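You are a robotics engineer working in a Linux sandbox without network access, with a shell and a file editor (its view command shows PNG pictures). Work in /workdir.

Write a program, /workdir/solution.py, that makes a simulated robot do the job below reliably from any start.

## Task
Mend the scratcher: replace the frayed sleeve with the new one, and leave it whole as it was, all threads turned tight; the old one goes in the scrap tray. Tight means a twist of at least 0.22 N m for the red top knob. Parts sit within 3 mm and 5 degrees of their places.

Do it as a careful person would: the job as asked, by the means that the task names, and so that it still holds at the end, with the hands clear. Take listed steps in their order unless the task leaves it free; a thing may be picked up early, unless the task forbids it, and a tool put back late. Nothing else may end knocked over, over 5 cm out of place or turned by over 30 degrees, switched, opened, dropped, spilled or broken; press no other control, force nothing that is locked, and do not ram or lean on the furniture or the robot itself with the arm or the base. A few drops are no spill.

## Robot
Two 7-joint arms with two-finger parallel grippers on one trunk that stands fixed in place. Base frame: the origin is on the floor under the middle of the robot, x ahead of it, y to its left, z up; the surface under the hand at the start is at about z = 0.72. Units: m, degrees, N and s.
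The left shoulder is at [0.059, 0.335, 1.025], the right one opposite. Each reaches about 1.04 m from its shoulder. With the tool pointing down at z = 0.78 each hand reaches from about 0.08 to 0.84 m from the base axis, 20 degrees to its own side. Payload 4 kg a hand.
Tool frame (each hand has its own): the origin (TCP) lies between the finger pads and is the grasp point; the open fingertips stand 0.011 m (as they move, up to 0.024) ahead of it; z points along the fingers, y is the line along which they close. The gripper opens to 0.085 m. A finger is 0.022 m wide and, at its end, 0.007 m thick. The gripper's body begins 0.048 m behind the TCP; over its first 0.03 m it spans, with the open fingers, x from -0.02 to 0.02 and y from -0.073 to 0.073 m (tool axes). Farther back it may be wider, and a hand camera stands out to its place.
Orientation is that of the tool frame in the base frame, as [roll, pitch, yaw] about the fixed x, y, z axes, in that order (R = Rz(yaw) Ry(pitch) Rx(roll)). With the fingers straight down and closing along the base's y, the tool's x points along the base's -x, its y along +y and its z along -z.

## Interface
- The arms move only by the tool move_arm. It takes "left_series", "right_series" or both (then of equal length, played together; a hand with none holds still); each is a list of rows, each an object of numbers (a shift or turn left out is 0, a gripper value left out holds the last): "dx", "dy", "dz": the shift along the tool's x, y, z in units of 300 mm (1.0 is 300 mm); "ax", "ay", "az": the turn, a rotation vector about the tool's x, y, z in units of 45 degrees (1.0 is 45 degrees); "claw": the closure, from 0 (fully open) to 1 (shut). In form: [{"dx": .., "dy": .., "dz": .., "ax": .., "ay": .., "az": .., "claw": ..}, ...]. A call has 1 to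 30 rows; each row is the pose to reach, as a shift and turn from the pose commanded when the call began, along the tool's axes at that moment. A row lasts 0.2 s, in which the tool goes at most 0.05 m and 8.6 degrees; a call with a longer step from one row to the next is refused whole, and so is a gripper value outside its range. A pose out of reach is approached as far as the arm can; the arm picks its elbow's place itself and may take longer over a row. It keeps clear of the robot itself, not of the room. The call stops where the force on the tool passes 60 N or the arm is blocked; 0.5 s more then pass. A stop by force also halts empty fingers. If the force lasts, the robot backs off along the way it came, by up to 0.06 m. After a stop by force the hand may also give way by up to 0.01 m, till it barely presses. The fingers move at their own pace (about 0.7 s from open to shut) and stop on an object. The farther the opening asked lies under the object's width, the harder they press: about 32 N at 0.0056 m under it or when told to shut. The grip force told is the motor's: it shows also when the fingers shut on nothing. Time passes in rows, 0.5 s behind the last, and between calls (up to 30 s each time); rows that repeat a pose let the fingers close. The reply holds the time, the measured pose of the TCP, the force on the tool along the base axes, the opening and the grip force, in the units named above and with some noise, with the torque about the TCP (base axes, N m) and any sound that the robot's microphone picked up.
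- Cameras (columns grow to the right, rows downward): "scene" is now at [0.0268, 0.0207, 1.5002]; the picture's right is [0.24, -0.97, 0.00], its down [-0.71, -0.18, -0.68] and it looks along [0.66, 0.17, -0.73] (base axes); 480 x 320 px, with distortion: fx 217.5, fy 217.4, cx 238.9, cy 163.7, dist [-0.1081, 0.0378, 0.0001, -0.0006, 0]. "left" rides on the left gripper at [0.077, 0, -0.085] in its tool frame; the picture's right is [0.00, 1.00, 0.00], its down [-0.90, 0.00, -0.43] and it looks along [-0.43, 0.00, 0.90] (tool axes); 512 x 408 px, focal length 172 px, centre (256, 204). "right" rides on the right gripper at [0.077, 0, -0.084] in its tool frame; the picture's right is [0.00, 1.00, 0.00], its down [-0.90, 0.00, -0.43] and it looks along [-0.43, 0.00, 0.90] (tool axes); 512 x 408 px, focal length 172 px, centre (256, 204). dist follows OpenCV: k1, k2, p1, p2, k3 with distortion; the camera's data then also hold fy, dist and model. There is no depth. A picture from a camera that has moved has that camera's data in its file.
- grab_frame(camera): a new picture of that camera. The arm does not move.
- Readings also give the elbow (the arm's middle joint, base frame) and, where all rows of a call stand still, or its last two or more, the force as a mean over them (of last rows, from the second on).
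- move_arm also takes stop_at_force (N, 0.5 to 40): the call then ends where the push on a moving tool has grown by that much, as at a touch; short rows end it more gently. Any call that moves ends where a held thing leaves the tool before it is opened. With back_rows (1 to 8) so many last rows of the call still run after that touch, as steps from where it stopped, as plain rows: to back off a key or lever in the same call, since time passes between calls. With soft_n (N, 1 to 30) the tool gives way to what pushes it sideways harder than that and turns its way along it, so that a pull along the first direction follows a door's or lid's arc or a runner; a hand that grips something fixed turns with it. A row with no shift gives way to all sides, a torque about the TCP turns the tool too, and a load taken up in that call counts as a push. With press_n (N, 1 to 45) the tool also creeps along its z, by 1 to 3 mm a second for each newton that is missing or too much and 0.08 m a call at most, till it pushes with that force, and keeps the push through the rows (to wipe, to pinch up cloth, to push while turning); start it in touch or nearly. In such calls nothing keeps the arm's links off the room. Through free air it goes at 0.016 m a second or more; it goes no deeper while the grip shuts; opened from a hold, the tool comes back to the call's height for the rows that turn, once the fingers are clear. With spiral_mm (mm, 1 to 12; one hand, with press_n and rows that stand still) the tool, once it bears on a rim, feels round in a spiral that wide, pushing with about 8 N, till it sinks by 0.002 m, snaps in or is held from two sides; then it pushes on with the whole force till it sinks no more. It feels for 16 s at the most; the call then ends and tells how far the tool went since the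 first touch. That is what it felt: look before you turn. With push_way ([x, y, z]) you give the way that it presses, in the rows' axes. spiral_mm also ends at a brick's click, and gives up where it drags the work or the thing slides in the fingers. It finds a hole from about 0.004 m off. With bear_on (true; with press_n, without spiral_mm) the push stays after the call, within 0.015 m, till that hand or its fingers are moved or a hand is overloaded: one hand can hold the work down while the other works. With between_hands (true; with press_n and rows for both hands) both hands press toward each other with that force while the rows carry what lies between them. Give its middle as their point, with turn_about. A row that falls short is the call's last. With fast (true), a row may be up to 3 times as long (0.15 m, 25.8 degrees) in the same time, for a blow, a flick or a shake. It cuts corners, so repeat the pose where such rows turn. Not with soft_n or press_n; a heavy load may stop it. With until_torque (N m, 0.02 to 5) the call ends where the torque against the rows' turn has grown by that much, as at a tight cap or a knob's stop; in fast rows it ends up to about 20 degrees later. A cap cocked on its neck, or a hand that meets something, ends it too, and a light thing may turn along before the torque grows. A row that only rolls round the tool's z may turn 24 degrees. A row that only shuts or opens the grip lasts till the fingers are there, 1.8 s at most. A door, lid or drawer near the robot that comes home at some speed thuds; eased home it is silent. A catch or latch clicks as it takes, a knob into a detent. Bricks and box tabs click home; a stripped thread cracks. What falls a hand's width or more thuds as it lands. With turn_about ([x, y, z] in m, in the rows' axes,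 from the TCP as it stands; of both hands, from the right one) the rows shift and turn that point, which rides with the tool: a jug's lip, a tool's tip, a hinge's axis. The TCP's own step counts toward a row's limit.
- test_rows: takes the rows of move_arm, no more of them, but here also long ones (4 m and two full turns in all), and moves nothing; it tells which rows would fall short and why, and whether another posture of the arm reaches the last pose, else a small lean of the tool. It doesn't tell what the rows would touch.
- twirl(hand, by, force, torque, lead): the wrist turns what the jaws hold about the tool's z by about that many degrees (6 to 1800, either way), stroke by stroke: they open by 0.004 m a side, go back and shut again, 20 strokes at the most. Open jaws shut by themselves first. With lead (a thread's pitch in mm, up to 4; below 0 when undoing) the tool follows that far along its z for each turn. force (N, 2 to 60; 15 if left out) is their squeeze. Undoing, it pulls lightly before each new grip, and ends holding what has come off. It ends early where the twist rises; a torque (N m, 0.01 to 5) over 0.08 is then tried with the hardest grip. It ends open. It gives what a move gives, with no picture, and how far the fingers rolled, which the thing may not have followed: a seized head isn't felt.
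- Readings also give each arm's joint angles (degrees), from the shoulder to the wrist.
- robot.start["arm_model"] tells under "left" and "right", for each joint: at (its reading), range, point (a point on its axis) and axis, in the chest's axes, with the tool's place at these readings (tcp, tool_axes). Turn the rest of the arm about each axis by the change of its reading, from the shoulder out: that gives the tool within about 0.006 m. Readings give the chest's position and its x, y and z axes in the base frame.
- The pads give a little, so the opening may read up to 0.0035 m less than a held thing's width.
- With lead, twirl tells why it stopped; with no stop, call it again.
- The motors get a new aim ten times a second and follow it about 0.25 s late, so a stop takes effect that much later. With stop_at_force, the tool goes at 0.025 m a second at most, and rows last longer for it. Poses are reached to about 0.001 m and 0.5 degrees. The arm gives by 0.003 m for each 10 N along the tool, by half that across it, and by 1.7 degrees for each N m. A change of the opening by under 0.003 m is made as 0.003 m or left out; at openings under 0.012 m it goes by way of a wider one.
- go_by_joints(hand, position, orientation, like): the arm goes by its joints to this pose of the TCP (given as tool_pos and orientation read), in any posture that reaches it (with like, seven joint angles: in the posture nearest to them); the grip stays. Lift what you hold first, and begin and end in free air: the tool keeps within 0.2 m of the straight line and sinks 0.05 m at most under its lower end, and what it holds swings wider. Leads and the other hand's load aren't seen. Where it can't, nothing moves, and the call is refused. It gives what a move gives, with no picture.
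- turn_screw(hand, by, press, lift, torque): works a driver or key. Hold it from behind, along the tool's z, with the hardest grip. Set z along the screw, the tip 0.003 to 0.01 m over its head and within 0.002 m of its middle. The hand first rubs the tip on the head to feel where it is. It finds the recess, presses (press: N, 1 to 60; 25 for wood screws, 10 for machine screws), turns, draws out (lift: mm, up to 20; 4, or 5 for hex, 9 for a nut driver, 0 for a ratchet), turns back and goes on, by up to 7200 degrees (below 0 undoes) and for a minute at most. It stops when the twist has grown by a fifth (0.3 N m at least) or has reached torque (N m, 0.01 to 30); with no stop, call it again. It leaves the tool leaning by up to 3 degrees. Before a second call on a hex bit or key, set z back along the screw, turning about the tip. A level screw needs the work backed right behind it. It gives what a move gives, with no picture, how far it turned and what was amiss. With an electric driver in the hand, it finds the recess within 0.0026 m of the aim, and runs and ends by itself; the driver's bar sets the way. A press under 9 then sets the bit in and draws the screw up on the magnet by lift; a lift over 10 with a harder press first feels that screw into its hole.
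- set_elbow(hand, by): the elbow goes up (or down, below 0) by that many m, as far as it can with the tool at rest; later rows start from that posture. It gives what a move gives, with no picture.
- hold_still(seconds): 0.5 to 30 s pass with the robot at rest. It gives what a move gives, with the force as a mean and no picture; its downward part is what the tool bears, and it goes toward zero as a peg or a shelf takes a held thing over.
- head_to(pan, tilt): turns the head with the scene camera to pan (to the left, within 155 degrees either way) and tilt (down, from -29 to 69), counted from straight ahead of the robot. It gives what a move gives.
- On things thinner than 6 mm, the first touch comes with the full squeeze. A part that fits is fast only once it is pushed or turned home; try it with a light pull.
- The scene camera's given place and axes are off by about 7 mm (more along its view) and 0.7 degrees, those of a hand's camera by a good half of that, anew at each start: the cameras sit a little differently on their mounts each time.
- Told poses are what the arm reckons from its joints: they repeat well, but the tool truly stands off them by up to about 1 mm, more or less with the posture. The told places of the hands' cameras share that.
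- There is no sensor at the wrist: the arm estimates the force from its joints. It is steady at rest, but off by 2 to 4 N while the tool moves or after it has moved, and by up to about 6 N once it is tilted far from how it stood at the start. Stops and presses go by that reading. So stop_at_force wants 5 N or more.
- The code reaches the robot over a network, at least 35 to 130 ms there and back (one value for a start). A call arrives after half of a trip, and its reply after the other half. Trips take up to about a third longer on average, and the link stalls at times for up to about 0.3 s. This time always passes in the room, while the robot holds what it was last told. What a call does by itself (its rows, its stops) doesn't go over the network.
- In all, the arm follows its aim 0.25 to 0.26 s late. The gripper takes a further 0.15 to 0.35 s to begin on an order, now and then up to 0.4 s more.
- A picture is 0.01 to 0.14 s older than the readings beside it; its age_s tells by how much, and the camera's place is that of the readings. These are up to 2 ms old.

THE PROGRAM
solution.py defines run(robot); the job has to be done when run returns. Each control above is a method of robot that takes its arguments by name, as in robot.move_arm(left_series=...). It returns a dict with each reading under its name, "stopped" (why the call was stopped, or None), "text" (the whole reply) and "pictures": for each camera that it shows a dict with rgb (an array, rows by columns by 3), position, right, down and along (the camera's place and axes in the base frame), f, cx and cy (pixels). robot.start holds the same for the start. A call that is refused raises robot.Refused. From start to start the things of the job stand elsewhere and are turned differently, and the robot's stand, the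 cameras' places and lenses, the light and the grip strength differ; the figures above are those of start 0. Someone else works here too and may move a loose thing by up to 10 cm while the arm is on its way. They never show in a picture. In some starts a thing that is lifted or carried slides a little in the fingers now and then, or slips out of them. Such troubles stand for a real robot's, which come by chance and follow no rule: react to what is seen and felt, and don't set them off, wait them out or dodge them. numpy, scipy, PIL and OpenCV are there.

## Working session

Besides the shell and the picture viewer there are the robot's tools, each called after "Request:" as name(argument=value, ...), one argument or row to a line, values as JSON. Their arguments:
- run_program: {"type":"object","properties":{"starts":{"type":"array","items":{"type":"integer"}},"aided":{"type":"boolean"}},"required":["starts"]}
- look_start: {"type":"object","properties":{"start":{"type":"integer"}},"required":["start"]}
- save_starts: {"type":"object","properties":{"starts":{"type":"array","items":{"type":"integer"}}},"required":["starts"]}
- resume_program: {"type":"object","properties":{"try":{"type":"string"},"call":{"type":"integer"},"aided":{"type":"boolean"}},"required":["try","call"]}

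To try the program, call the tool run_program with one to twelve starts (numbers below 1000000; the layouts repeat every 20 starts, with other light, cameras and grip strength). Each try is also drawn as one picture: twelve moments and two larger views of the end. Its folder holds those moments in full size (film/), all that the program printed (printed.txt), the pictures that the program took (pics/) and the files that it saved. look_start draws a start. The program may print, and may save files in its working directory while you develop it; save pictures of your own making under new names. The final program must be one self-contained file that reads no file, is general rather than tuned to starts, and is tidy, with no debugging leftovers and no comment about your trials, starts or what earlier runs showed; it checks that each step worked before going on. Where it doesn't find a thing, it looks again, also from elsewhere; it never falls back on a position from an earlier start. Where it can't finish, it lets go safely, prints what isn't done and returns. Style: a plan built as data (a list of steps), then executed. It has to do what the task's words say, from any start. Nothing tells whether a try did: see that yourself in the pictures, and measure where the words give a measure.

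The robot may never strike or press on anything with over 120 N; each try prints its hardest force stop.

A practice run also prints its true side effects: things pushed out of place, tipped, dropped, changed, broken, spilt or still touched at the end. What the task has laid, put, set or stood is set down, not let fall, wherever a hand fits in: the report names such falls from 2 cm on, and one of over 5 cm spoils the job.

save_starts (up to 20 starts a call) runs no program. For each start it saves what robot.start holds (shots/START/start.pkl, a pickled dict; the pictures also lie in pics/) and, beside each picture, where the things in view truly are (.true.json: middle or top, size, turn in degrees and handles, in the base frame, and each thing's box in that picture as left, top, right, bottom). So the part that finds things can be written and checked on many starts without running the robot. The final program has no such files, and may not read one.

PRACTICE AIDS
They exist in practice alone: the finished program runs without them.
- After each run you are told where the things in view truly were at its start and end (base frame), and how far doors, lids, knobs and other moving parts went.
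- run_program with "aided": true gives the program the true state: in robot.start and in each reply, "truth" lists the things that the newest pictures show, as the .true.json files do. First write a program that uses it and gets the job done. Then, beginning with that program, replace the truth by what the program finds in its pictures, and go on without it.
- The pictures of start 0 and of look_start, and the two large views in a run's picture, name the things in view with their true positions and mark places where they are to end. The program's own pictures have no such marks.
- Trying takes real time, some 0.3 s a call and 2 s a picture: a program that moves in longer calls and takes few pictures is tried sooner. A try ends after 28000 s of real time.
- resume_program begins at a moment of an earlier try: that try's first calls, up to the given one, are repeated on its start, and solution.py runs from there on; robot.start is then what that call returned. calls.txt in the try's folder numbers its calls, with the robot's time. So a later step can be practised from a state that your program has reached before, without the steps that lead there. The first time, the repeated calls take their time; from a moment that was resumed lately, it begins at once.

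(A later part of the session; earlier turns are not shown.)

```bash
cd /workdir && ls && ls dev dev/src && wc -l dev/src/* && cat dev/src/e_job.py
```

```text
__pycache__
dev
pics
runs
shots
solution.py
start0
dev:
build.sh
e1.py
e10.py
e11.py
e2.py
e3.py
e4.py
e5.py
e6.py
e7.py
e8.py
e9.py
ed.py
ev_both.py
ev_head.py
ev_held.py
ev_knob.py
ev_lean.py
ev_lying.py
ev_lying2.py
ev_plate.py
ev_stand.py
ev_stand2.py
exp_drop.py
exp_lay.py
exp_resume.py
exp_torque.py
hooks.py
kin.py
lg.sh
lib0.py
line.py
main.py
mont.py
quiet.sh
resume.json
show.py
src
src_v2
t1.py
t2.py
t3.py
t4.py
t5.py
t6.py
t_cal.py
t_head.py
t_map.py
turns.py
v.py

dev/src:
a_head.py
b_vision.py
c_arm.py
d_scene.py
e_job.py
  143 dev/src/a_head.py
  452 dev/src/b_vision.py
  251 dev/src/c_arm.py
  255 dev/src/d_scene.py
  669 dev/src/e_job.py
 1770 total
# ---------------------------------------------------------------- the job

class Job:
    """The steps of the plan, and the looking and handling that they are made of."""

    def __init__(self, robot):
        self.link = Link(robot)
        self.arms = {side: Arm(self.link, side) for side in ('left', 'right')}
        self.scene = Scene(list(self.arms.values()))
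        self.parts = self.scene.parts
        self.head_error = np.zeros(3)

    def use(self, arm):
        """Send the other arm to rest."""
        for other in self.arms.values():
            if other is not arm:
                other.rest()
        return arm

    def nearest_arm(self, point):
        return self.use(min(self.arms.values(), key=lambda arm: arm.distance(point) + 0.08 * arm.resting))

    # -- looking

    def post_has_moved(self):
        """Check the scratcher's place with the head camera."""
        plate = find_plate(self.link.look('scene'), self.scene.post + self.head_error, 0.13)
        if plate and apart(plate[0] - self.head_error, self.scene.post) > 0.02:
            self.scene.move_post(plate[0] - self.head_error, plate[1])
            return True
        return False

    def see_plate(self, arm, part):
        """Look at the scratcher with the empty hand, turned as it will be when it brings the part."""
        scene = self.scene
        for back in (0.11, 0.11, 0.16, 0.07):
            seat = scene.seat(part)
            position, rotation = grasp(part, seat, scene.heading_for(arm, part, seat), scene.tilt_for(arm, part))
            arm.travel(at_height(position - rotation.apply(UP) * back, HIGH - 0.02), rotation)
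            view = arm.look()
            plate = find_plate(view, scene.post, 0.12)
            if not plate:
                self.post_has_moved()
                continue
            scene.move_post(*plate)
            if apart(plate[0], seat) < 0.01:
                return view
        raise Trouble('the scratcher is not to be seen')

    def see_post(self, arm, part):
        """Measure the post: roughly by its plate, then closely by its stud."""
        for height in (0.025, 0.04, 0.015):
            self.see_plate(arm, part)
            arm.move((at_height(self.scene.post, STUD_TOP + height), arm.aim[1]))
            stud = find_stud(arm.look(), self.scene.post)
            if stud:
                self.scene.move_post(stud.centre)
                return
        raise Trouble('the stud is not to be seen')

    def sight(self, view, part, near, within):
        """A part, lying as it is thought to, that is no farther than this from a place."""
        if part.is_ball:
            found = find_ball(view, part, near, within, self.possible(part))
            if found and part.place != 'post' and abs(found.centre[2] - near[2]) < 0.02:
                ray = found.centre - view.eye
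                found.centre = view.eye + ray * (near[2] - view.eye[2]) / ray[2]
            return found
        return find_standing(view, part, near, within, self.possible(part))

    def track(self, arm, part, required=True):
        """Measure a part anew with the hand camera; tells how far it is from where it was thought."""
        view, before, scene = arm.look(), part.centre, self.scene
        found = self.sight(view, part, before, 0.012)
        if not found or found.score < 0.3:
            plate = part.place == 'post' and find_plate(view, scene.post, 0.12)
            near, within = (at_height(plate[0], before[2]), 0.012) if plate else (before, 0.12)
            found = best_of([found, self.sight(view, part, near, within)]) if plate or part.place != 'post' else found
        if found:
            part.centre, part.axis = found.centre, found.axis * np.sign(found.axis @ part.axis)
            if part.place == 'post':
                scene.move_post(found.centre)
        elif required:
            part.place = 'unknown'
            raise Trouble(f'the {part.name} is not where it was')
        return norm(part.centre - before)

    @staticmethod
    def track_load(arm):
        """Measure how the part sits in the fingers; tells whether that could be seen."""
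        part, view = arm.load, arm.look()
        centre, axis = arm.load_pose()
        if part.is_ball:
            found = find_ball(view, part, centre, 0.02)
        else:
            found = find_held(view, part, centre, axis, arm.pose()[1])
            if found and norm(found.axis - axis) > (0.06 if part.is_thin else 0.02):
                axis = found.axis
        if found:
            ray = unit(centre - view.eye)
            farther = (found.centre - centre) @ ray  # too unsure to tell of a small slide
            arm.note_load(part, found.centre - ray * farther * (abs(farther) < 0.003), axis)
        return bool(found)

    def possible(self, part, refuted=()):
        """A test of whether the part can be at a place: over the table, and where nothing else is."""
        scene = self.scene
        taken = [other.centre for other in scene.loose(part)] + list(refuted)
        if part.place != 'post':
            taken.append(scene.post)

        def allowed(points):
            good = (scene.on_map(scene.inland, points) > 0) & (scene.on_map(scene.clutter, points) > 0)
            for point in taken:
                good = good & (apart(points, point) > 0.028)
            return good
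        return allowed if part.place != 'post' else anywhere

    def view_from_above(self, arm, part, point, ahead=0.03, aside=0.0, lowest=HIGH):
        """A picture straight down, with `point` so far ahead and aside, from as low as is safe."""
        heading = arm.heading(point, min(arm.easy_swing(point), 60))
        rotation = attitude(heading, 25)
        position = point - level(heading) * ahead - level(heading + 90) * aside - rotation.apply(CAMERA)
        position = arm.reachable(at_height(position, HIGH), rotation)[0]
        z = next((z for z in np.arange(lowest, TRANSIT, 0.03) if arm.reaches(at_height(position, z), rotation)
                  and self.scene.room([(at_height(position, z), rotation)], part) > 0.03), TRANSIT)
        arm.travel(at_height(position, z), rotation, slack=0.1)
        return arm.look()

    def spot(self, view, part, near, within, refuted=()):
        """The best sighting of a part, standing or lying, on the table or on the plate."""
        scene, allowed = self.scene, self.possible(part, refuted)
        if part.is_ball:
            return find_ball(view, part, at_height(near, TABLE + 0.03), within,
                             lambda centre: allowed(centre) and abs(centre[2] - scene.ground(centre) - 0.02) < 0.03)
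        found = []
        for ground in (TABLE, PLATE_TOP) if scene.plate_gap(near) < within else (TABLE,):
            def there(points, on_plate=ground > TABLE):
                return allowed(points) & ((scene.plate_gap(points) == 0) == on_plate)
            found.append(find_standing(view, part, at_height(near, ground + part.below), within, there))
            if not part.is_thin:
                found.append(find_lying(view, part, at_height(near, ground + part.radius), within, there))
        return best_of(found)

    def inspect(self, part, near):
        """Look closely from above at how a part lies; tells whether it is there."""
        arm = self.nearest_arm(near)
        if part.is_ball:
            views = [self.view_from_above(arm, part, near, *offset, TABLE + 0.1)
                     for offset in ((0.11, 0), (0.02, 0.11), (0.02, -0.11), (-0.045, 0))]
            found = knob_pose(views, part, near)
            if found and found.centre[2] - self.scene.ground(found.centre) < 0.019 and found.axis[2] > 0:
                found.axis = UP
            if found:
                found.centre[2] = self.scene.ground(found.centre) + min(part.depth(found.axis), 0.0235)
        else:
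            view = self.view_from_above(arm, part, near, lowest=TABLE + 0.14)
            found = self.spot(view, part, near, 0.05)
            if found and part.is_thin:
                found = fit_leaning(view, part, found.centre)
        if found:
            part.place, part.centre, part.axis = 'table', found.centre, found.axis * np.sign(
                1 if part.is_ball else found.axis[2] + 1e-9)
        return bool(found)

    def find_on_post(self, arm, part):
        """See whether a part is on the post, at its seat or caught on top."""
        view, seat = self.see_plate(arm, part), self.scene.seat(part)
        part.place = 'post'
        if part.is_ball:
            found = [find_ball(view, part, seat, 0.01)]
        else:
            found = [find_standing(view, part, at_height(seat, z), 0.007) for z in (part.seat, POST_TOP + part.below)]
        found = best_of(found)
        if found:
            part.centre, part.axis = found.centre, UP
        else:
            part.place = 'unknown'
        return bool(found)

    def search(self, part):
        """Look for a part: about where it was last, then over the whole table, at last from low down."""
        scene, last = self.scene, part.centre
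        if last is not None and apart(last, scene.post) < 0.025 and self.find_on_post(self.nearest_arm(last), part):
            return
        rounds = [((0.68, 0.42), (-0.35, 0.0, 0.35), HIGH),
                  ((0.78, 0.58, 0.38), (-0.5, -0.25, 0.0, 0.25, 0.5), TABLE + 0.18),
                  ((0.85, 0.7, 0.5, 0.33), (-0.55, -0.37, -0.12, 0.12, 0.37, 0.55), TABLE + 0.14)]
        for xs, ys, lowest in rounds:
            stations, refuted = [np.array([x, y, TABLE]) for y in ys for x in xs], []
            if last is not None:
                stations = sorted([last] + stations, key=lambda station: apart(station, last))
            for station in stations:
                view = self.view_from_above(self.nearest_arm(station), part, station, 0.08, lowest=lowest)
                for _ in range(2):
                    found = self.spot(view, part, station, 0.33, refuted)
                    if not found:
                        break
                    if self.inspect(part, found.centre):
                        return
                    refuted.append(found.centre)
            if last is not None and self.find_on_post(self.nearest_arm(scene.post), part):
                return
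        raise Lost(f'the {part.name} is nowhere to be seen')

    # -- handling

    def reach_round(self, arm, part):
        """Bring the open fingers round a standing part, looking at it again at each stage."""
        scene = self.scene
        arm.open()
        for _ in range(5):
            heading, tilt = scene.heading_for(arm, part, part.centre), scene.tilt_for(arm, part)
            for stage, slack in enumerate((0.02, 0.012, 0.012, 0.008)):
                end = grasp(part, part.centre, heading, tilt)
                pose = (*way_in(*end), end)[stage]
                if stage == 0:
                    arm.travel(*pose)
                elif norm(pose[0] - arm.aim[0]) > 0.025:
                    arm.creep(pose)
                else:
                    continue
                moved = self.track(arm, part, required=pose is not end)
                if moved > slack:
                    break
            else:
                if moved > (0.0008 if part.is_ball else 0.002):
                    arm.creep(grasp(part, part.centre, heading, tilt))
                return
        raise Trouble(f'the {part.name} does not stay in its place')

    @staticmethod
    def close_on(arm, part):
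        """Close the fingers, which centres the part between them, and check that it is there."""
        width = arm.grip(2 * part.radius - 0.009)
        if abs(width - 2 * part.radius) > 0.005:
            raise Trouble(f'the fingers missed the {part.name}')
        arm.note_load(part, part.centre, part.axis)
        arm.load_centre[1] = arm.load_axis[1] = 0.0
        arm.load_axis = unit(arm.load_axis)

    def lift_off_post(self, arm):
        """Draw the held part up till it is clear of the stud, if it is round the post."""
        for _ in range(3):
            centre, axis = arm.load_pose()
            rise = STUD_TOP + 0.012 + arm.load.depth(axis) - centre[2]
            if rise < 0.004 or apart(centre, self.scene.post) > 0.03:
                return
            arm.creep(arm.shifted(UP * rise))
            if not self.track_load(arm):
                arm.try_move(arm.shifted(UP * 0.02), pace=0.01)

    def carry(self, arm, centre, rotation, berth=0.0):
        """Bring the held part over a place, keeping as low as the things on the way allow."""
        self.lift_off_post(arm)
        start = arm.aim
        end = at_height(arm.placing(centre, rotation)[0], start[0][2]), rotation
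        line = [start] + arm.between(start, end, 0.025)
        heights = self.scene.carrying_heights(arm, line, berth)
        poses = [start]
        for step in range(len(line) - 1):
            z = max(heights[step:step + 2])
            if abs(z - poses[-1][0][2]) > 0.01:
                poses.append((at_height(line[step][0], z), line[step][1]))
            poses.append((at_height(line[step + 1][0], z), line[step + 1][1]))
        arm.move(*poses[1:], pace=0.028)

    def hover(self, arm, centre):
        """Bring the held part over a place, turned as it is best set down."""
        tilt = settling(arm.load, arm.load_axis)[1]
        heading, _ = self.scene.approach(arm, arm.load, centre, tilt)
        self.carry(arm, centre, attitude(facing(arm.aim[1]) if heading is None else heading, tilt))

    def let_go(self, arm, place):
        part, arm.load = arm.load, None
        part.place, (part.centre, part.axis) = place, arm.load_pose()
        arm.open()
        arm.move(arm.reachable(*way_in(*arm.aim)[-1]), pace=0.02)

    def set_down(self, arm, centre):
        """Lower the held part till it rests at a place, let go, and see how it stays."""
        part, ground = arm.load, self.scene.ground(centre)
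        self.hover(arm, centre)
        self.track_load(arm)
        self.hover(arm, centre)
        resting, excess = ground + part.depth(arm.load_pose()[1]), []
        for _ in range(3):
            touched = arm.lower(arm.load_pose()[0][2] - resting + 0.025)
            excess.append(arm.load_pose()[0][2] - resting)
            if not touched or excess[-1] < 0.005:
                break
        if excess[-1] > 0.02:
< truncated lines 365-401 >
...ms)
            if arm:
                return self.use(arm)
            if part.place == 'post':
                break
            self.right_up(part, min(arms, key=lambda each: each.distance(scene.post if goal is None else goal)))
        raise Trouble(f'the {part.name} cannot be got hold of')

    def bring_over_post(self, arm, part):
        """Take a part and hold it upright just above the stud."""
        scene = self.scene
        self.see_post(arm, part)
        self.reach_round(arm, part)
        self.close_on(arm, part)
        seat = scene.seat(part)
        rotation = attitude(scene.heading_for(arm, part, seat), scene.tilt_for(arm, part))
        self.carry(arm, seat, rotation, berth=0.09)
        if not self.track_load(arm) or lean_of(rotation.apply(arm.load_axis)) > 12:
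            raise Trouble(f'the {part.name} has shifted in the fingers')
        arm.move(arm.placing(at_height(seat, STUD_TOP + 0.008 + part.below), arm.upright(rotation)))
        if self.post_has_moved():
            raise Trouble('the scratcher has been moved')

    # -- the knob's thread

    @staticmethod
    def pinch(arm, knob, width):
        """Centre the fingers on the knob if they are open, and close them."""
        pose = grasp(knob, knob.centre, facing(arm.aim[1]), round(lean_of(arm.aim[1].apply(-UP)) / SLANT) * SLANT)
        if arm.read('grip_width') > 0.055 and norm(pose[0] - arm.aim[0]) > 0.0008:
            arm.move(pose)
        if abs(arm.grip(width) - 0.047) > 0.003:
            raise Trouble('the fingers missed the knob')

    def loosen(self, arm, knob, turns):
        """Turn the knob anticlockwise in strokes, following it up its thread."""
        left = turns * 360
        while left > 20:
            arm.revolve(knob.centre, -min(arm.room_to_turn(knob.centre, -1), left))
            self.pinch(arm, knob, HARD_PINCH)
            angle = min(arm.room_to_turn(knob.centre, 1), left)
            rise = min(angle / 360 * PITCH, knob.seat + THREAD_TURNS * PITCH - knob.centre[2])
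            if angle < 20 or arm.revolve(knob.centre, angle, rise):
                raise Trouble('the hand cannot turn the knob')
            knob.centre = knob.centre + UP * rise
            left -= angle
            arm.grip(LOOSE_PINCH)

    @staticmethod
    def rewind(arm, knob, angle):
        """Turn the open hand back, unless it has room to turn clockwise by this angle."""
        if arm.room_to_turn(knob.centre, -1) < angle:
            arm.revolve(knob.centre, min(arm.room_to_turn(knob.centre, 1), angle + 2))

    def turn_down(self, arm, knob, width, most, **options):
        """One clockwise stroke, following the knob down its thread."""
        self.pinch(arm, knob, width)
        angle = min(most, arm.room_to_turn(knob.centre, -1))
        drop = np.clip(knob.centre[2] - knob.seat, 0, angle / 360 * PITCH)
        if angle < 20 or arm.revolve(knob.centre, -angle, -drop, **options):
            raise Trouble('the hand cannot turn the knob')
        knob.centre = knob.centre - UP * drop
        arm.grip(LOOSE_PINCH)

    def tighten(self, arm, knob):
        """Turn on in small steps with the hardest grip; tells whether the knob bore enough twist.

        The arm's own friction is read with open fingers, before and after, and taken off.
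        """
        def step():
            arm.revolve(knob.centre, -2.5)
            return arm.read('ft_torque')[2]

        self.rewind(arm, knob, 80)
        steps = int(np.clip(arm.room_to_turn(knob.centre, -1) / 2.5 - 10, 8, 20))
        idle = np.mean([step() for _ in range(5)])
        self.pinch(arm, knob, HARD_PINCH)
        torques = [step() for _ in range(5)]
        while np.mean(torques[-5:]) - idle < 1.75 * TIGHT and len(torques) < steps:
            torques.append(step())
        arm.grip(LOOSE_PINCH)
        idle = max(idle, np.mean([step() for _ in range(5)]))
        return np.convolve(torques, np.ones(5) / 5, 'valid').max() - idle > 1.5 * TIGHT

    @staticmethod
    def unwind(arm, centre):
        """Turn the open hand back to its easy heading."""
        if lean_of(arm.aim[1].apply(-UP)) < 5:
            arm.revolve(centre, arm.sign * (arm.swing(*arm.aim) - arm.easy_swing(centre)))

    def seat_knob(self, arm, knob):
        """Set the knob on the stud, and give it a first turn before letting go."""
        self.bring_over_post(arm, knob)
        arm.revolve(arm.load_pose()[0], arm.room_to_turn(arm.load_pose()[0], 1) / 2)
        arm.move(arm.placing(at_height(self.scene.post, arm.load_pose()[0][2]), arm.aim[1]))
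        mouth = knob.seat + THREAD_TURNS * PITCH
        arm.lower(0.03, 5.0)
        for _ in range(3):
            self.track_load(arm)
            if abs(arm.load_pose()[0][2] - mouth) < 0.0022:
                break
            arm.feel_down(6, 4)
        else:
            raise Trouble('the knob does not find the stud')
        knob.place, knob.centre, arm.load = 'post', at_height(arm.load_pose()[0], mouth), None
        self.turn_down(arm, knob, HARD_PINCH, 360, press_n=4, push_way=arm.aim[1].inv().apply(-UP).tolist())

    # -- the steps of the plan

    def survey(self):
        """Find the scratcher and the tray with the head camera, and map the table."""
        self.stand_clear()
        for pan, tilt in ((0, 52), (20, 48), (-20, 48), (0, 40), (0, 64)):
            self.link.call('head_to', pan=pan, tilt=tilt)
            view = self.link.look('scene')
            plate = find_plate(view, np.array([0.55, 0.0]), 0.45)
            tray = find_tray(view, np.array([0.55, 0.2]), 0.6)
            if plate and tray:
                self.scene.move_post(*plate)
                self.scene.tray, self.scene.tray_heading = tray
                self.scene.draw_map(view)
                return
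        raise Trouble('the scratcher or the scrap tray is not to be seen')

    def calibrate(self, side):
        """Work out a hand camera's mounting error from several views of the knob."""
        arm, knob, scene = self.use(self.arms[side]), self.parts['knob'], self.scene
        views = [(0, 60, 0, 0.17), (0, 65, 0, 0.075), (-25, 35, -75, 0.07), (-25, 35, 75, 0.07), (-25, 45, 0, 0.07)]
        if scene.tilt_for(arm, knob) == 0:
            views += [(85, 0, 0, 0.048), (-85, 0, 0, 0.048)]
        sightings = []
        for change, tilt, roll, back in views:
            swing = arm.easy_swing(knob.centre) * (tilt > 0) + change
            rotation = attitude(arm.heading(knob.centre, swing), tilt, roll)
            position = at_height(knob.centre, knob.seat) - rotation.apply(UP * back) + UP * 0.025 * (tilt > 0)
            if not arm.reaches(position, rotation):
                continue
            arm.move((position, rotation))
            view = self.link.look(side)
            found = find_ball(view, knob, knob.centre, 0.13)
            if not found:
                raise Trouble('the knob is not to be seen')
            if apart(found.centre, knob.centre) > 0.02 and sightings:
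                scene.move_post(found.centre)
                raise Trouble('the scratcher has been moved')
            scene.move_post(found.centre)
            sightings.append((view, found.centre))
        if len(sightings) < 4:
            raise Trouble(f'the {side} camera got too few views of the knob')
        mount, centre, miss = fit_mount(sightings, knob.seat)
        if miss > 0.002:
            raise Trouble(f'the views of the {side} camera disagree')
        arm.mount = mount
        scene.move_post(centre)
        arm.rest()
        plate = find_plate(self.link.look('scene'), centre, 0.04)
        if plate and apart(plate[0], centre) < 0.03:
            self.head_error = plate[0] - scene.post

    def locate(self, name):
        self.search(self.parts[name])

    def unscrew(self, name):
        """Unscrew the knob and stand it on the table."""
        knob = self.parts[name]
        arm = self.make_ready(knob)
        if knob.place != 'post':
            return
        self.reach_round(arm, knob)
        turns = THREAD_TURNS + 0.6 - max(0.0, knob.centre[2] - knob.seat - 0.001) / PITCH
        for _ in range(4):
            arm.grip(LOOSE_PINCH)
            self.loosen(arm, knob, turns)
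            self.unwind(arm, knob.centre)
            self.close_on(arm, knob)
            seated = arm.aim
            if not arm.try_move(arm.shifted(UP * 0.016), pace=0.003, stop_at_force=7):
                self.set_down(arm, self.scene.free_spot(arm, self.scene.post))
                return
            arm.load, knob.place, turns = None, 'post', 1.5
            arm.move(seated)
        raise Trouble('the knob does not come off')

    def put_aside(self, name):
        """Draw a part off the post and stand it on the table."""
        part = self.parts[name]
        arm = self.make_ready(part)
        if part.place == 'post':
            self.reach_round(arm, part)
            self.close_on(arm, part)
            self.set_down(arm, self.scene.free_spot(arm, self.scene.post))
            self.make_ready(part)

    def scrap(self, name):
        """Draw a part off the post and set it down in the tray."""
        part, scene = self.parts[name], self.scene

        def see_tray():
            tray = find_tray(self.link.look('scene'), scene.tray, 0.15)
            if tray:
                scene.tray, scene.tray_heading = tray[0] - self.head_error, tray[1]

        def in_tray():
            see_tray()
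            return box_gap(part.centre, scene.tray, scene.tray_heading, np.subtract(TRAY_HALF, 0.018)) == 0

        if part.place == 'unknown':
            self.search(part)
        if not in_tray():
            arm = self.make_ready(part, scene.tray + UP * part.below,
                                  [min(self.arms.values(), key=lambda each: each.distance(scene.tray)).side])
            self.reach_round(arm, part)
            self.close_on(arm, part)
            self.hover(arm, scene.tray + UP * part.below)
            see_tray()
            self.set_down(arm, scene.tray + UP * part.below)
            if part.place == 'unknown' or not in_tray():
                raise Trouble(f'the {part.name} is not in the tray')
        part.place = 'tray'

    def slide_on(self, name):
        """Put a sleeve or the collar over the post, and lower it on to its seat."""
        part = self.parts[name]
        arm = self.make_ready(part, self.scene.seat(part))
        if part.place == 'post' and part.centre[2] < part.seat + 0.003:
            return
        self.bring_over_post(arm, part)
        for force in (7, 7, 9, 9, 12):
            touched = arm.lower(max(arm.load_pose()[0][2] - part.seat, 0) + 0.008, force)
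            if touched and arm.load_pose()[0][2] > POST_TOP + part.below - 0.006:
                arm.feel_down(8, 5)
            if not touched or arm.load_pose()[0][2] < part.seat + 0.004:
                break
        self.track_load(arm)
        if abs(arm.load_pose()[0][2] - part.seat) > 0.009:
            raise Trouble(f'the {part.name} does not go down to its seat')
        self.let_go(arm, 'post')
        if not self.find_on_post(arm, part) or part.centre[2] > part.seat + 0.003:
            raise Trouble(f'the {part.name} is not on its seat')

    def screw_on(self, name):
        """Set the knob on the stud, run it down, and turn it tight."""
        knob = self.parts[name]
        if knob.place == 'table' and not self.inspect(knob, knob.centre):
            knob.place = 'unknown'
        arm = self.make_ready(knob, self.scene.seat(knob))
        if knob.place == 'post':
            self.reach_round(arm, knob)
            arm.grip(LOOSE_PINCH)
        else:
            self.seat_knob(arm, knob)
        while knob.centre[2] > knob.seat + 0.1 * PITCH:
            angle = (knob.centre[2] - knob.seat) / PITCH * 360
            self.rewind(arm, knob, angle)
            self.turn_down(arm, knob, LIGHT_PINCH, angle)
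        for _ in range(8):
            tight = self.tighten(arm, knob)
            if tight:
                break
            self.rewind(arm, knob, 150)
            self.turn_down(arm, knob, LIGHT_PINCH, 150)
        self.unwind(arm, knob.centre)
        arm.open()
        arm.move(way_in(*arm.aim)[-1])
        self.track(arm, knob)
        if knob.centre[2] > knob.seat + 0.003:
            self.unscrew(name)
            raise Trouble('the knob did not run down its thread')
        if not tight:
            raise Trouble('the knob is not tight yet')

    def stand_clear(self):
        for arm in self.arms.values():
            arm.rest()

    def recover(self, in_place):
        """Put down what is held, take the hands out of the things and see where the scratcher is.

        A held part is taken to a free place, or else lowered where it is.
        """
        for arm in self.arms.values():
            if arm.load and in_place:
                arm.lower(arm.aim[0][2] - TABLE)
                self.let_go(arm, 'unknown')
            elif arm.load:
                self.set_down(arm, self.scene.free_spot(arm, arm.load_pose()[0]))
            if not arm.resting:
                arm.open()
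                if arm.aim[0][2] < HIGH - 0.025:
                    arm.creep(arm.reachable(at_height(arm.aim[0], HIGH - 0.02), arm.aim[1]))
        if self.scene.post is not None:
            self.post_has_moved()


PLAN = [
    ('find the scratcher and the tray', Job.survey, ()),
    ('calibrate the left camera', Job.calibrate, ('left',)),
    ('calibrate the right camera', Job.calibrate, ('right',)),
    ('find the new sleeve', Job.locate, ('new',)),
    ('unscrew the knob', Job.unscrew, ('knob',)),
    ('take off the blue sleeve', Job.put_aside, ('blue',)),
    ('take off the collar', Job.put_aside, ('collar',)),
    ('put the frayed sleeve in the scrap tray', Job.scrap, ('frayed',)),
    ('put on the new sleeve', Job.slide_on, ('new',)),
    ('put the collar back', Job.slide_on, ('collar',)),
    ('put the blue sleeve back', Job.slide_on, ('blue',)),
    ('screw the knob on tight', Job.screw_on, ('knob',)),
    ('take the hands away', Job.stand_clear, ()),
]
TRIES = 10


def attempt(job, action, arguments):
    """Do one step, trying again after trouble; tells whether it got done."""
    for _ in range(TRIES):
        try:
            action(job, *arguments)
            return True
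        except Lost as loss:
            print(f'  {loss}')
            return False
        except Trouble as trouble:
            print(f'  {trouble}')
        for count in range(5):
            try:
                job.recover(in_place=count > 2)
                break
            except Trouble as trouble:
                print(f'  {trouble}')
    return False


def run(robot):
    job = Job(robot)
    for number, (title, action, arguments) in enumerate(PLAN):
        print(title)
        if not attempt(job, action, arguments):
            attempt(job, Job.stand_clear, ())
            print('Not done: ' + '; '.join(step[0] for step in PLAN[number:]) + '.')
            return
    print('The scratcher is mended.')
```

```bash
cd /workdir && sed -n 335,380p dev/src/e_job.py; cat dev/src/c_arm.py
```

```text
        raise Trouble(f'the {part.name} cannot be got hold of')

    def bring_over_post(self, arm, part):
        """Take a part and hold it upright just above the stud."""
        scene = self.scene
        self.see_post(arm, part)
        self.reach_round(arm, part)
        self.close_on(arm, part)
        seat = scene.seat(part)
        rotation = attitude(scene.heading_for(arm, part, seat), scene.tilt_for(arm, part))
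        self.carry(arm, seat, rotation, berth=0.09)
        if not self.track_load(arm) or lean_of(rotation.apply(arm.load_axis)) > 12:
            raise Trouble(f'the {part.name} has shifted in the fingers')
        arm.move(arm.placing(at_height(seat, STUD_TOP + 0.008 + part.below), arm.upright(rotation)))
        if self.post_has_moved():
            raise Trouble('the scratcher has been moved')

    # -- the knob's thread

    @staticmethod
    def pinch(arm, knob, width):
        """Centre the fingers on the knob if they are open, and close them."""
        pose = grasp(knob, knob.centre, facing(arm.aim[1]), round(lean_of(arm.aim[1].apply(-UP)) / SLANT) * SLANT)
        if arm.read('grip_width') > 0.055 and norm(pose[0] - arm.aim[0]) > 0.0008:
            arm.move(pose)
        if abs(arm.grip(width) - 0.047) > 0.003:
            raise Trouble('the fingers missed the knob')

    def loosen(self, arm, knob, turns):
        """Turn the knob anticlockwise in strokes, following it up its thread."""
        left = turns * 360
        while left > 20:
            arm.revolve(knob.centre, -min(arm.room_to_turn(knob.centre, -1), left))
            self.pinch(arm, knob, HARD_PINCH)
            angle = min(arm.room_to_turn(knob.centre, 1), left)
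            rise = min(angle / 360 * PITCH, knob.seat + THREAD_TURNS * PITCH - knob.centre[2])
            if angle < 20 or arm.revolve(knob.centre, angle, rise):
                raise Trouble('the hand cannot turn the knob')
            knob.centre = knob.centre + UP * rise
            left -= angle
            arm.grip(LOOSE_PINCH)

    @staticmethod
    def rewind(arm, knob, angle):
        """Turn the open hand back, unless it has room to turn clockwise by this angle."""
        if arm.room_to_turn(knob.centre, -1) < angle:
# ---------------------------------------------------------------- the arms

OPEN = 0.085
WRIST = 0.31  # from the TCP back to the wrist
REACH = np.array([0.305, 0.723])  # how near to the shoulder and how far from it the wrist can be
HIGH = STUD_TOP + 0.07  # a TCP this high clears the whole scratcher
TRANSIT = CLUTTER_TOP + 0.03  # and this high, everything on the table
GUARD = 12.0  # N: ends a move that should meet nothing
SIDE_TILT = 65.0  # sleeves are held from the side, so that the post can pass through them
SLANT = 35.0  # the tilt at which the knob is held where the arm cannot get straight above it
HARD_PINCH, LIGHT_PINCH, LOOSE_PINCH = 0.039, 0.0445, 0.064  # openings asked round the knob
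REST_JOINTS = [-20, 6, 14, 100, -28, 72, 87]

CAMERA = np.array([0.077, 0.0, -0.085])  # in tool axes

# The open hand and the wrist as spheres in tool axes: x, y, z, radius.
HAND = np.array([[x, y * side, z, r] for side in (-1, 1) for x, y, z, r in (
    (0.006, 0.045, 0.012, 0.007), (-0.006, 0.045, 0.012, 0.007), (0, 0.049, -0.008, 0.013),
    (0, 0.053, -0.035, 0.02), (0, 0.053, -0.065, 0.022))]
    + [[0, 0, -0.09, 0.042], [0.077, 0, -0.095, 0.028]]
    + [[0, 0, z, 0.05] for z in np.arange(-0.14, -0.35, -0.04)])


def narrowed(opening):
    """The spheres of the hand with its fingers partly closed."""
    spheres = HAND.copy()
    spheres[:, 1] -= np.sign(HAND[:, 1]) * (HAND[:, 2] > -0.02) * (OPEN - opening) / 2
    return spheres


class Link:
    """The robot's controls, keeping the newest readings."""

    def __init__(self, robot):
        self.robot = robot
        self.readings = dict(robot.start)

    def call(self, control, **arguments):
        try:
            reply = getattr(self.robot, control)(**arguments)
        except self.robot.Refused as refusal:
            raise Trouble(f'{control} was refused: {refusal}') from refusal
        self.readings.update(reply)
        return reply

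    def look(self, camera, mount=np.zeros(7)):
        return View(self.call('grab_frame', camera=camera)['pictures'][camera], mount)


class Arm:
    """One arm with its hand, its camera and the part that it holds."""

    def __init__(self, link, side):
        self.link, self.side = link, side
        self.sign = 1 if side == 'left' else -1
        self.shoulder = np.array([0.06, 0.335 * self.sign, 1.025])
        self.mount = np.zeros(7)
        self.resting = False
        self.missed = []  # poses that turned out to be blocked or out of reach
        self.load = None
        self.load_centre, self.load_axis = np.zeros(3), -UP  # in tool axes
        self.aim = self.pose()  # rows count from the commanded pose, which is kept here

    def read(self, name):
        return np.array(self.link.readings[f'{self.side}_{name}'], float)

    def pose(self):
        return self.read('tool_pos'), Rotation.from_euler('xyz', self.read('orientation'), degrees=True)

    def look(self):
        return self.link.look(self.side, self.mount)

    def distance(self, point):
        return norm((point - self.shoulder)[:2])

    def reaches(self, position, rotation):
        for spot, turn in self.missed:
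            if norm(position - spot) < 0.04 and (rotation * turn.inv()).magnitude() < 0.2:
                return False
        return REACH[0] < norm(position - rotation.apply(UP * WRIST) - self.shoulder) < REACH[1]

    def reachable(self, position, rotation):
        """The pose, shifted horizontally by as much as it takes to come within reach."""
        wrist = position - rotation.apply(UP * WRIST) - self.shoulder
        limits = np.sqrt(np.maximum((REACH + [0.001, -0.001]) ** 2 - wrist[2] ** 2, 0))
        return position + unit(at_height(wrist, 0)) * (np.clip(norm(wrist[:2]), *limits) - norm(wrist[:2])), rotation

    def heading(self, point, swing):
        """The heading at a point that is swung inwards by so much from straight out."""
        return heading_of(point - self.shoulder) - self.sign * swing

    def swing(self, position, rotation):
        return wrap(self.sign * (self.heading(position, 0) - facing(rotation)))

    @staticmethod
    def swings(swing, tilt):
        """Whether the wrist can take up this swing with the tool so tilted."""
        least, most = (-140, 160) if tilt < 10 else (-70, 115) if tilt <= 45 else (10, 115)
        return least <= swing <= most

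    def easy_swing(self, point):
        return np.interp(self.distance(point), [0.36, 0.5, 0.6, 0.7, 0.8, 0.9], [85, 55, 45, 40, 35, 25])

    def between(self, start, end, pace):
        """Poses along a straight line, turning the way that keeps the wrist from winding up."""
        yaw = wrap(self.heading(end[0], 0) - self.heading(start[0], 0))
        yaw -= self.sign * (self.swing(*end) - self.swing(*start))
        rest = (start[1].inv() * Rotation.from_euler('z', -yaw, degrees=True) * end[1]).as_rotvec()
        count = int(max(norm(end[0] - start[0]) / pace, (abs(yaw) + np.degrees(norm(rest))) / 8)) + 1
        return [(start[0] + share * (end[0] - start[0]),
                 Rotation.from_euler('z', share * yaw, degrees=True) * start[1] * Rotation.from_rotvec(share * rest))
                for share in np.arange(1, count + 1) / count]

    @staticmethod
    def row(shift=(0, 0, 0), turn=(0, 0, 0)):
        return dict(zip(('dx', 'dy', 'dz', 'ax', 'ay', 'az'),
                        [float(s) / 0.3 for s in shift] + [float(t) / 45 for t in turn]))

    def play(self, rows, end, **options):
        """Run rows that lead to the pose `end`; tells why they stopped, if they did."""
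        self.resting = False
        stopped = self.link.call('move_arm', **{f'{self.side}_series': rows}, **options)['stopped']
        position, rotation = self.pose()
        miss, twist = position - end[0], (rotation * end[1].inv()).as_rotvec()
        if stopped or 'press_n' in options or norm(miss) > 0.004 or norm(twist) > 0.03:
            self.aim = position, rotation
        else:
            share = 0.25 if norm(self.read('contact_force')) < 6 else 0.0
            self.aim = end[0] + share * miss, Rotation.from_rotvec(share * twist) * end[1]
        part = self.load
        if part and self.read('grip_width') < 2 * part.radius - 0.0068:
            part.place, part.centre, self.load = 'unknown', self.load_pose()[0], None
            raise Trouble(f'the {part.name} slipped out of the {self.side} hand')
        return stopped

    def try_move(self, *poses, pace=0.04, slack=0.008, **options):
        """Go through the poses in straight lines; tells why it stopped short, if it did."""
        path = []
        for start, end in zip((self.aim,) + poses, poses):
            path += self.between(start, end, pace)
        path[:-1] = [self.reachable(*pose) for pose in path[:-1]]
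        while path:
            position, rotation = self.aim
            turns = [(rotation.inv() * pose[1]).as_rotvec(degrees=True) for pose in path[:30]]
            count = next((i for i, turn in enumerate(turns) if norm(turn) > 160), len(turns))
            rows = [self.row(rotation.inv().apply(pose[0] - position), turn)
                    for pose, turn in zip(path[:count], turns)]
            stopped = self.play(rows, path[count - 1], **options)
            if stopped:
                return stopped
            if norm(self.aim[0] - path[count - 1][0]) > (0.02 if path[count:] else slack):
                self.missed.append(path[count - 1])
                return 'the pose is out of reach'
            path = path[count:]
        return None

    def move(self, *poses, **options):
        stopped = self.try_move(*poses, **options)
        if stopped:
            raise Trouble(f'the {self.side} arm did not get there: {stopped}')

    def creep(self, *poses):
        """A slow move among the things, which a light touch ends."""
        self.move(*poses, pace=0.01, stop_at_force=GUARD)

    def shifted(self, shift):
        return self.aim[0] + shift, self.aim[1]

    def lower(self, depth, force=6.0):
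        """Go down by at most `depth`; tells whether something was touched."""
        return bool(self.try_move(self.shifted(-UP * depth), pace=0.005, stop_at_force=force))

    def travel(self, position, rotation, **options):
        """Go to a pose above the things, by way of a safe height."""
        here, held = self.aim
        lifted = [self.reachable(at_height(spot, max(spot[2], TRANSIT)), turn)
                  for spot, turn in ((here, held), (position, rotation))]
        self.move(*lifted * bool(norm((position - here)[:2]) > 0.03), (position, rotation), **options)

    def grip(self, width):
        self.play([{'claw': 1 - width / OPEN}], self.aim)
        return float(self.read('grip_width'))

    def open(self):
        if self.read('grip_width') < OPEN - 0.004:
            self.grip(OPEN)

    def rest(self):
        """Go to a pose and posture in which the arm neither hides the table nor hinders the other."""
        if self.resting:
            return
        position, rotation = np.array([0.45, 0.42 * self.sign, 1.08]), attitude(-45 * self.sign, 25)
        if self.aim[0][2] < HIGH + 0.05:
            self.travel(position, rotation)
        if abs(self.read('joint angles') - REST_JOINTS).max() > 30:
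            self.link.call('go_by_joints', hand=self.side, position=position.tolist(), like=REST_JOINTS,
                           orientation=rotation.as_euler('xyz', degrees=True).tolist())
            self.aim = self.pose()
        if norm(self.aim[0] - position) > 0.005:
            self.move((position, rotation))
        self.resting = True

    def note_load(self, part, centre, axis):
        position, rotation = self.pose()
        self.load, part.place = part, 'hand'
        self.load_centre, self.load_axis = rotation.inv().apply(centre - position), rotation.inv().apply(axis)

    def load_pose(self):
        """Centre and axis of the held part."""
        position, rotation = self.pose()
        return position + rotation.apply(self.load_centre), rotation.apply(self.load_axis)

    def placing(self, centre, rotation):
        """The pose with this rotation that brings the held part's centre to a place."""
        return centre - rotation.apply(self.load_centre), rotation

    def upright(self, rotation):
        """The nearest rotation in which the held part stands upright."""
        return turn_between(rotation.apply(self.load_axis), UP) * rotation

    def feel_down(self, force, width_mm):
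        """Press the held part down and let it feel round for the post."""
        way = self.aim[1].inv().apply(-UP).tolist()
        self.play([self.row()] * 3, self.aim, press_n=force, spiral_mm=width_mm, push_way=way)

    def room_to_turn(self, centre, sense):
        """How far the hand can turn about the vertical through `centre` (+1: anticlockwise)."""
        position, rotation = self.aim
        limit = 160 if lean_of(rotation.apply(-UP)) < 5 else 75
        most = limit + sense * self.sign * self.swing(position, rotation)
        for angle in range(0, int(most), 2):
            turn = Rotation.from_euler('z', sense * (angle + 2), degrees=True)
            if not self.reaches(centre + turn.apply(position - centre), turn * rotation):
                return angle
        return max(most, 0)

    def revolve(self, centre, angle, rise=0.0, **options):
        """Turn about the vertical through `centre`, anticlockwise from above, while rising."""
        position, rotation = self.aim
        way = rotation.inv().apply(UP)
        if lean_of(-way) < 5:
            step, way, centre = 24.0, -UP, position
        else:
            step = 8.0
            options['turn_about'] = rotation.inv().apply(centre - position).tolist()
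        count = int(abs(angle) / step) + 1
        rows = [self.row(way * rise * i / count, way * angle * i / count) for i in range(1, count + 1)]
        turn = Rotation.from_rotvec(rotation.apply(way) * angle, degrees=True)
        return self.play(rows, (centre + turn.apply(position - centre) + UP * rise, turn * rotation), **options)
```

```bash
cd /workdir && cat dev/lg.sh dev/hooks.py dev/v.py dev/show.py; ls runs | tail -15; ls runs/028_start101 | head -30; cat runs/028_start101/printed.txt | head -60
```

```text
awk -F'[][ ]' -v a=$2 -v b=$3 '$2>=a && $2<=b' runs/$1/log.txt | sed 's/mv _call2//; s/J \[.*ez \([0-9.]*\)/ez\1/; s/the force on the tool changed by as much as was asked; the[a-z ]*/FORCE /; s/stopped in row/STOP/' | cut -c1-${4:-230}


# ================= development hooks =================
import traceback as _tb, pickle as _pk, sys as _sys, builtins as _bi, time as _time
_S = {'n': 0, 'truth': {}, 'link': None, 'calls': 0, 'rel': None}
_NAMES = {'red knob': 'red top knob'}
_log = open('log.txt', 'w', buffering=1)
def _say(*a):
    t = _S['link'].readings.get('time', 0) if _S['link'] else 0
    _bi.print(f"[{_S['calls']} {t:.0f}s]", *a, file=_log)
def print(*a):
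    _say('##', *a)
    if a and str(a[0]).startswith(('  ', 'Not', 'The')): _bi.print(f"[{_S['calls']}]", *a)
def _true(part):
    t = _S['truth'].get(_NAMES.get(part.name, part.name))
    if t is None or 'centre' not in t: return None
    c = np.array(t['centre'])
    return c - UP * 0.0045 * np.cos(np.radians(t['tilt'])) if part.is_ball else c
def _mm(v): return '(' + ' '.join(f'{x*1e3:.1f}' for x in v) + ')'
_call = Link.call
def _call2(self, control, **kw):
    _S['link'] = self; _S['calls'] += 1
    r = _call(self, control, **kw)
    if r.get('truth'): _S['truth'] = {t['name']: t for t in r['truth']}
    if control == 'grab_frame':
        job = _S.get('job'); cam = kw['camera']
        _pk.dump(dict(pictures=r['pictures'], truth=r.get('truth', []), who=[f.name for f in _tb.extract_stack()[-12:]],
                      mount=job.arms[cam].mount if job and cam != 'scene' else np.zeros(7),
                      readings={k: v for k, v in self.readings.items() if k.startswith(('left_', 'right_'))},
                      post=job.scene.post if job else None, parts={k: (p.place, p.centre, p.axis) for k, p in job.parts.items()} if job else None), open(f"p{_S['calls']:04d}.pkl", 'wb'))
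    elif control == 'move_arm' and 'quiet' in _S:
        _S['quiet'].append(r[('left' if 'left_series' in kw else 'right') + '_ft_torque'][2])
    elif control == 'move_arm':
        h = 'left' if 'left_series' in kw else 'right'; job = _S.get('job'); arm = job.arms[h]; ex = ''
        if arm.load and _true(arm.load) is not None:
            t = _S['truth'][_NAMES.get(arm.load.name, arm.load.name)]
            ex = f" load err {_mm(arm.load_pose()[0] - _true(arm.load))} tilt {t['tilt']} est {lean_of(arm.load_pose()[1]):.1f}"
        heard = [l for l in r['text'].split('\n') if 'heard' in l or 'since the first' in l]
        _say(' mv', next(n for n in (_sys._getframe(i).f_code.co_name for i in range(2, 12)) if n not in ('try_move', 'move', 'creep', 'play', 'call', '_call2', '<genexpr>')), h[0], len(kw[h + '_series']), r[h + '_tool_pos'], 'F', r[h + '_contact_force'], 'Tz', r[h + '_ft_torque'][2], 'w', r[h + '_grip_width'], r[h + '_grasp_force'],
             'J', [round(x) for x in r[h + '_joint angles']], 'ez', round(r[h + '_elbow'][2], 2), (r['stopped'] or '')[:90], *heard, ex)
    return r
Link.call = _call2
_init = Job.__init__
def _init2(self, robot):
    _S['job'] = self; _init(self, robot)
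Job.__init__ = _init2
def _wrap_part(name):
    f = globals()[name]
    def g(view, part, *a, **k):
        r = f(view, part, *a, **k); t = _true(part); T = _S['truth'].get(_NAMES.get(part.name, part.name), {})
        if _sys._getframe(1).f_code.co_name != '<listcomp>' and _sys._getframe(1).f_code.co_name != 'knob_pose' or name != 'find_ball':
            _say(' see', name, part.name, 'NONE' if not r else f"{_mm(r.centre - t) if t is not None else np.round(r.centre, 4)} {r.score:.2f} lean {lean_of(r.axis):.0f}/{T.get('tilt')} h {heading_of(r.axis):.0f}")
        return r
    globals()[name] = g
for _n in ('find_standing', 'find_ball', 'find_lying', 'knob_pose'): _wrap_part(_n)
_fp = find_plate
def find_plate(view, *a):
    r = _fp(view, *a); t = _S['truth'].get('scratcher base')
    _say(' see plate', 'head' if 'dist' in view.picture else 'hand', 'NONE' if not r else f"{_mm((r[0] - t['centre'])[:2]) if t else np.round(r[0], 4)} " + ' '.join(f'{x:.2f}' for x in r[2:]))
    return r
_cal = fit_mount
def fit_mount(*a):
    r = _cal(*a); t = _true(_S['job'].parts['knob'])
    _say(' see calib', len(a[0]), _mm(r[0][:3]), np.round(np.degrees(r[0][3:6]), 2), round(r[0][6], 3), _mm(r[1] - t) if t is not None else r[1], _mm([r[2]]))
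    return r
_tl = Job.track_load
def _tl2(arm):
    b = arm.load_pose(); ok = _tl(arm); c, ax = arm.load_pose(); t = _true(arm.load)
    _say(' see load', arm.load.name, ok, 'change', _mm(c - b[0]), 'err', _mm(c - t) if t is not None else np.round(c, 4), f'lean {lean_of(ax):.1f}', 'true', _S['truth'].get(_NAMES.get(arm.load.name, arm.load.name), {}).get('tilt'))
    return ok
Job.track_load = staticmethod(_tl2)
_fst = find_stud
def find_stud(view, near):
    r = _fst(view, near); t = _S['truth'].get('scratcher base')
    _say(' see stud', 'NONE' if not r else f"{_mm((r.centre - t['centre'])[:2]) if t else np.round(r.centre, 4)} {r.score:.2f}")
    return r
_tg = Job.tighten
def _tg2(self, arm, knob):
    _S['quiet'] = []; r = _tg(self, arm, knob); q = _S.pop('quiet')
    _say(' twist', r, ' '.join(f'{x:.2f}' for x in q)); return r
Job.tighten = _tg2
_fs = Scene.free_spot
def _fs2(self, arm, *a):
    t0 = _time.process_time(); r = _fs(self, arm, *a); _say(' spot', arm.load.name, arm.side, np.round(r, 2), f'{_time.process_time() - t0:.1f}s'); return r
Scene.free_spot = _fs2
_wr = Scene.ways_to_right
def _wr2(self, arm, part):
    t0 = _time.process_time(); w = list(_wr(self, arm, part))
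    if w:
        c, off, rot, ax = min(w, key=lambda x: x[0])
        _say(' ways', part.name, arm.side, len(w), f'cost {c:.2f}', _mm(off), f'tilt {lean_of(rot.apply(-UP)):.0f} swing {arm.swing(part.centre + off, rot):.0f} room {self.room([(part.centre + off, rot)], part, narrowed(part.opening)):.3f} lean {lean_of(ax):.0f} at', np.round(part.centre, 3), f'{_time.process_time() - t0:.1f}s')
    else: _say(' ways', part.name, arm.side, 0)
    return w
Scene.ways_to_right = _wr2
import pickle,glob,json,os
exec(''.join(open(f'/workdir/dev/src/{n}.py').read() for n in ('a_head','b_vision')))
np.set_printoptions(precision=4,suppress=True,linewidth=200)
P=make_parts()
def load(f):
    r=pickle.load(open(f,'rb')); return list(r['pictures'].values())[0],{t['name']:t for t in r.get('truth',[])}
def pic(run,st,k):
    r=pickle.load(open(glob.glob(f'/workdir/runs/{run:03d}_start{st}')[0]+f'/p{k:04d}.pkl','rb')); return r
def vw(r,raw=False):
    m=np.zeros(7); 
    if not raw: m[:len(r['mount'])]=r['mount']
    return View(list(r['pictures'].values())[0],m)
def tru(r): return {t['name']:t for t in r['truth']}
def allpics(pat,who=None):
    for f in sorted(glob.glob(f'/workdir/runs/{pat}/p[0-9]*.pkl')):
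        r=pickle.load(open(f,'rb'))
        if who is None or any(w in r['who'] for w in who.split()):
            d,n=f.split('/')[-2:]; yield f"{int(d[:3])}:{d.split('start')[1]}:{int(n[1:5])}",r
import cv2,numpy as np,sys,pickle,glob
cols=int(sys.argv[1]); sc=float(sys.argv[2]); ims=[]
for n in sys.argv[3:]:
    run,st,k=n.split(':'); d=glob.glob(f'/workdir/runs/{int(run):03d}_start{st}')[0]
    im=list(pickle.load(open(f'{d}/p{int(k):04d}.pkl','rb'))['pictures'].values())[0]['rgb'][...,::-1]
    c=np.zeros((408,512,3),np.uint8); h,w=min(408,im.shape[0]),min(512,im.shape[1]); c[:h,:w]=im[:h,:w]
    cv2.putText(c,n,(5,18),0,0.6,(0,255,255),2); ims.append(c)
while len(ims)%cols: ims.append(ims[0]*0)
m=np.vstack([np.hstack(ims[i:i+cols]) for i in range(0,len(ims),cols)])
cv2.imwrite('/workdir/pics/a.png',cv2.resize(m,None,fx=sc,fy=sc,interpolation=cv2.INTER_CUBIC if sc>1 else cv2.INTER_AREA))
027_start51
027_start54
027_start55
028_start100
028_start101
028_start102
028_start103
028_start104
028_start105
028_start106
028_start107
028_start108
028_start109
028_start110
028_start111
calls.txt
film
film.png
log.txt
p0004.pkl
p0006.pkl
p0008.pkl
p0010.pkl
p0012.pkl
p0014.pkl
p0016.pkl
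p0018.pkl
p0020.pkl
p0022.pkl
p0024.pkl
p0026.pkl
p0028.pkl
p0031.pkl
p0034.pkl
p0036.pkl
p0038.pkl
p0040.pkl
p0042.pkl
p0080.pkl
p0085.pkl
p0087.pkl
p0089.pkl
p0091.pkl
p0094.pkl
p0096.pkl
[161]   the scratcher has been moved
[191]   the scratcher has been moved
[221]   the scratcher has been moved
[251]   the scratcher has been moved
[281]   the scratcher has been moved
[311]   the scratcher has been moved
[339]   the scratcher has been moved
[367]   the scratcher has been moved
[397]   the scratcher has been moved
[425]   the scratcher has been moved
[437] Not done: put on the new sleeve; put the collar back; put the blue sleeve back; screw the knob on tight; take the hands away.
```

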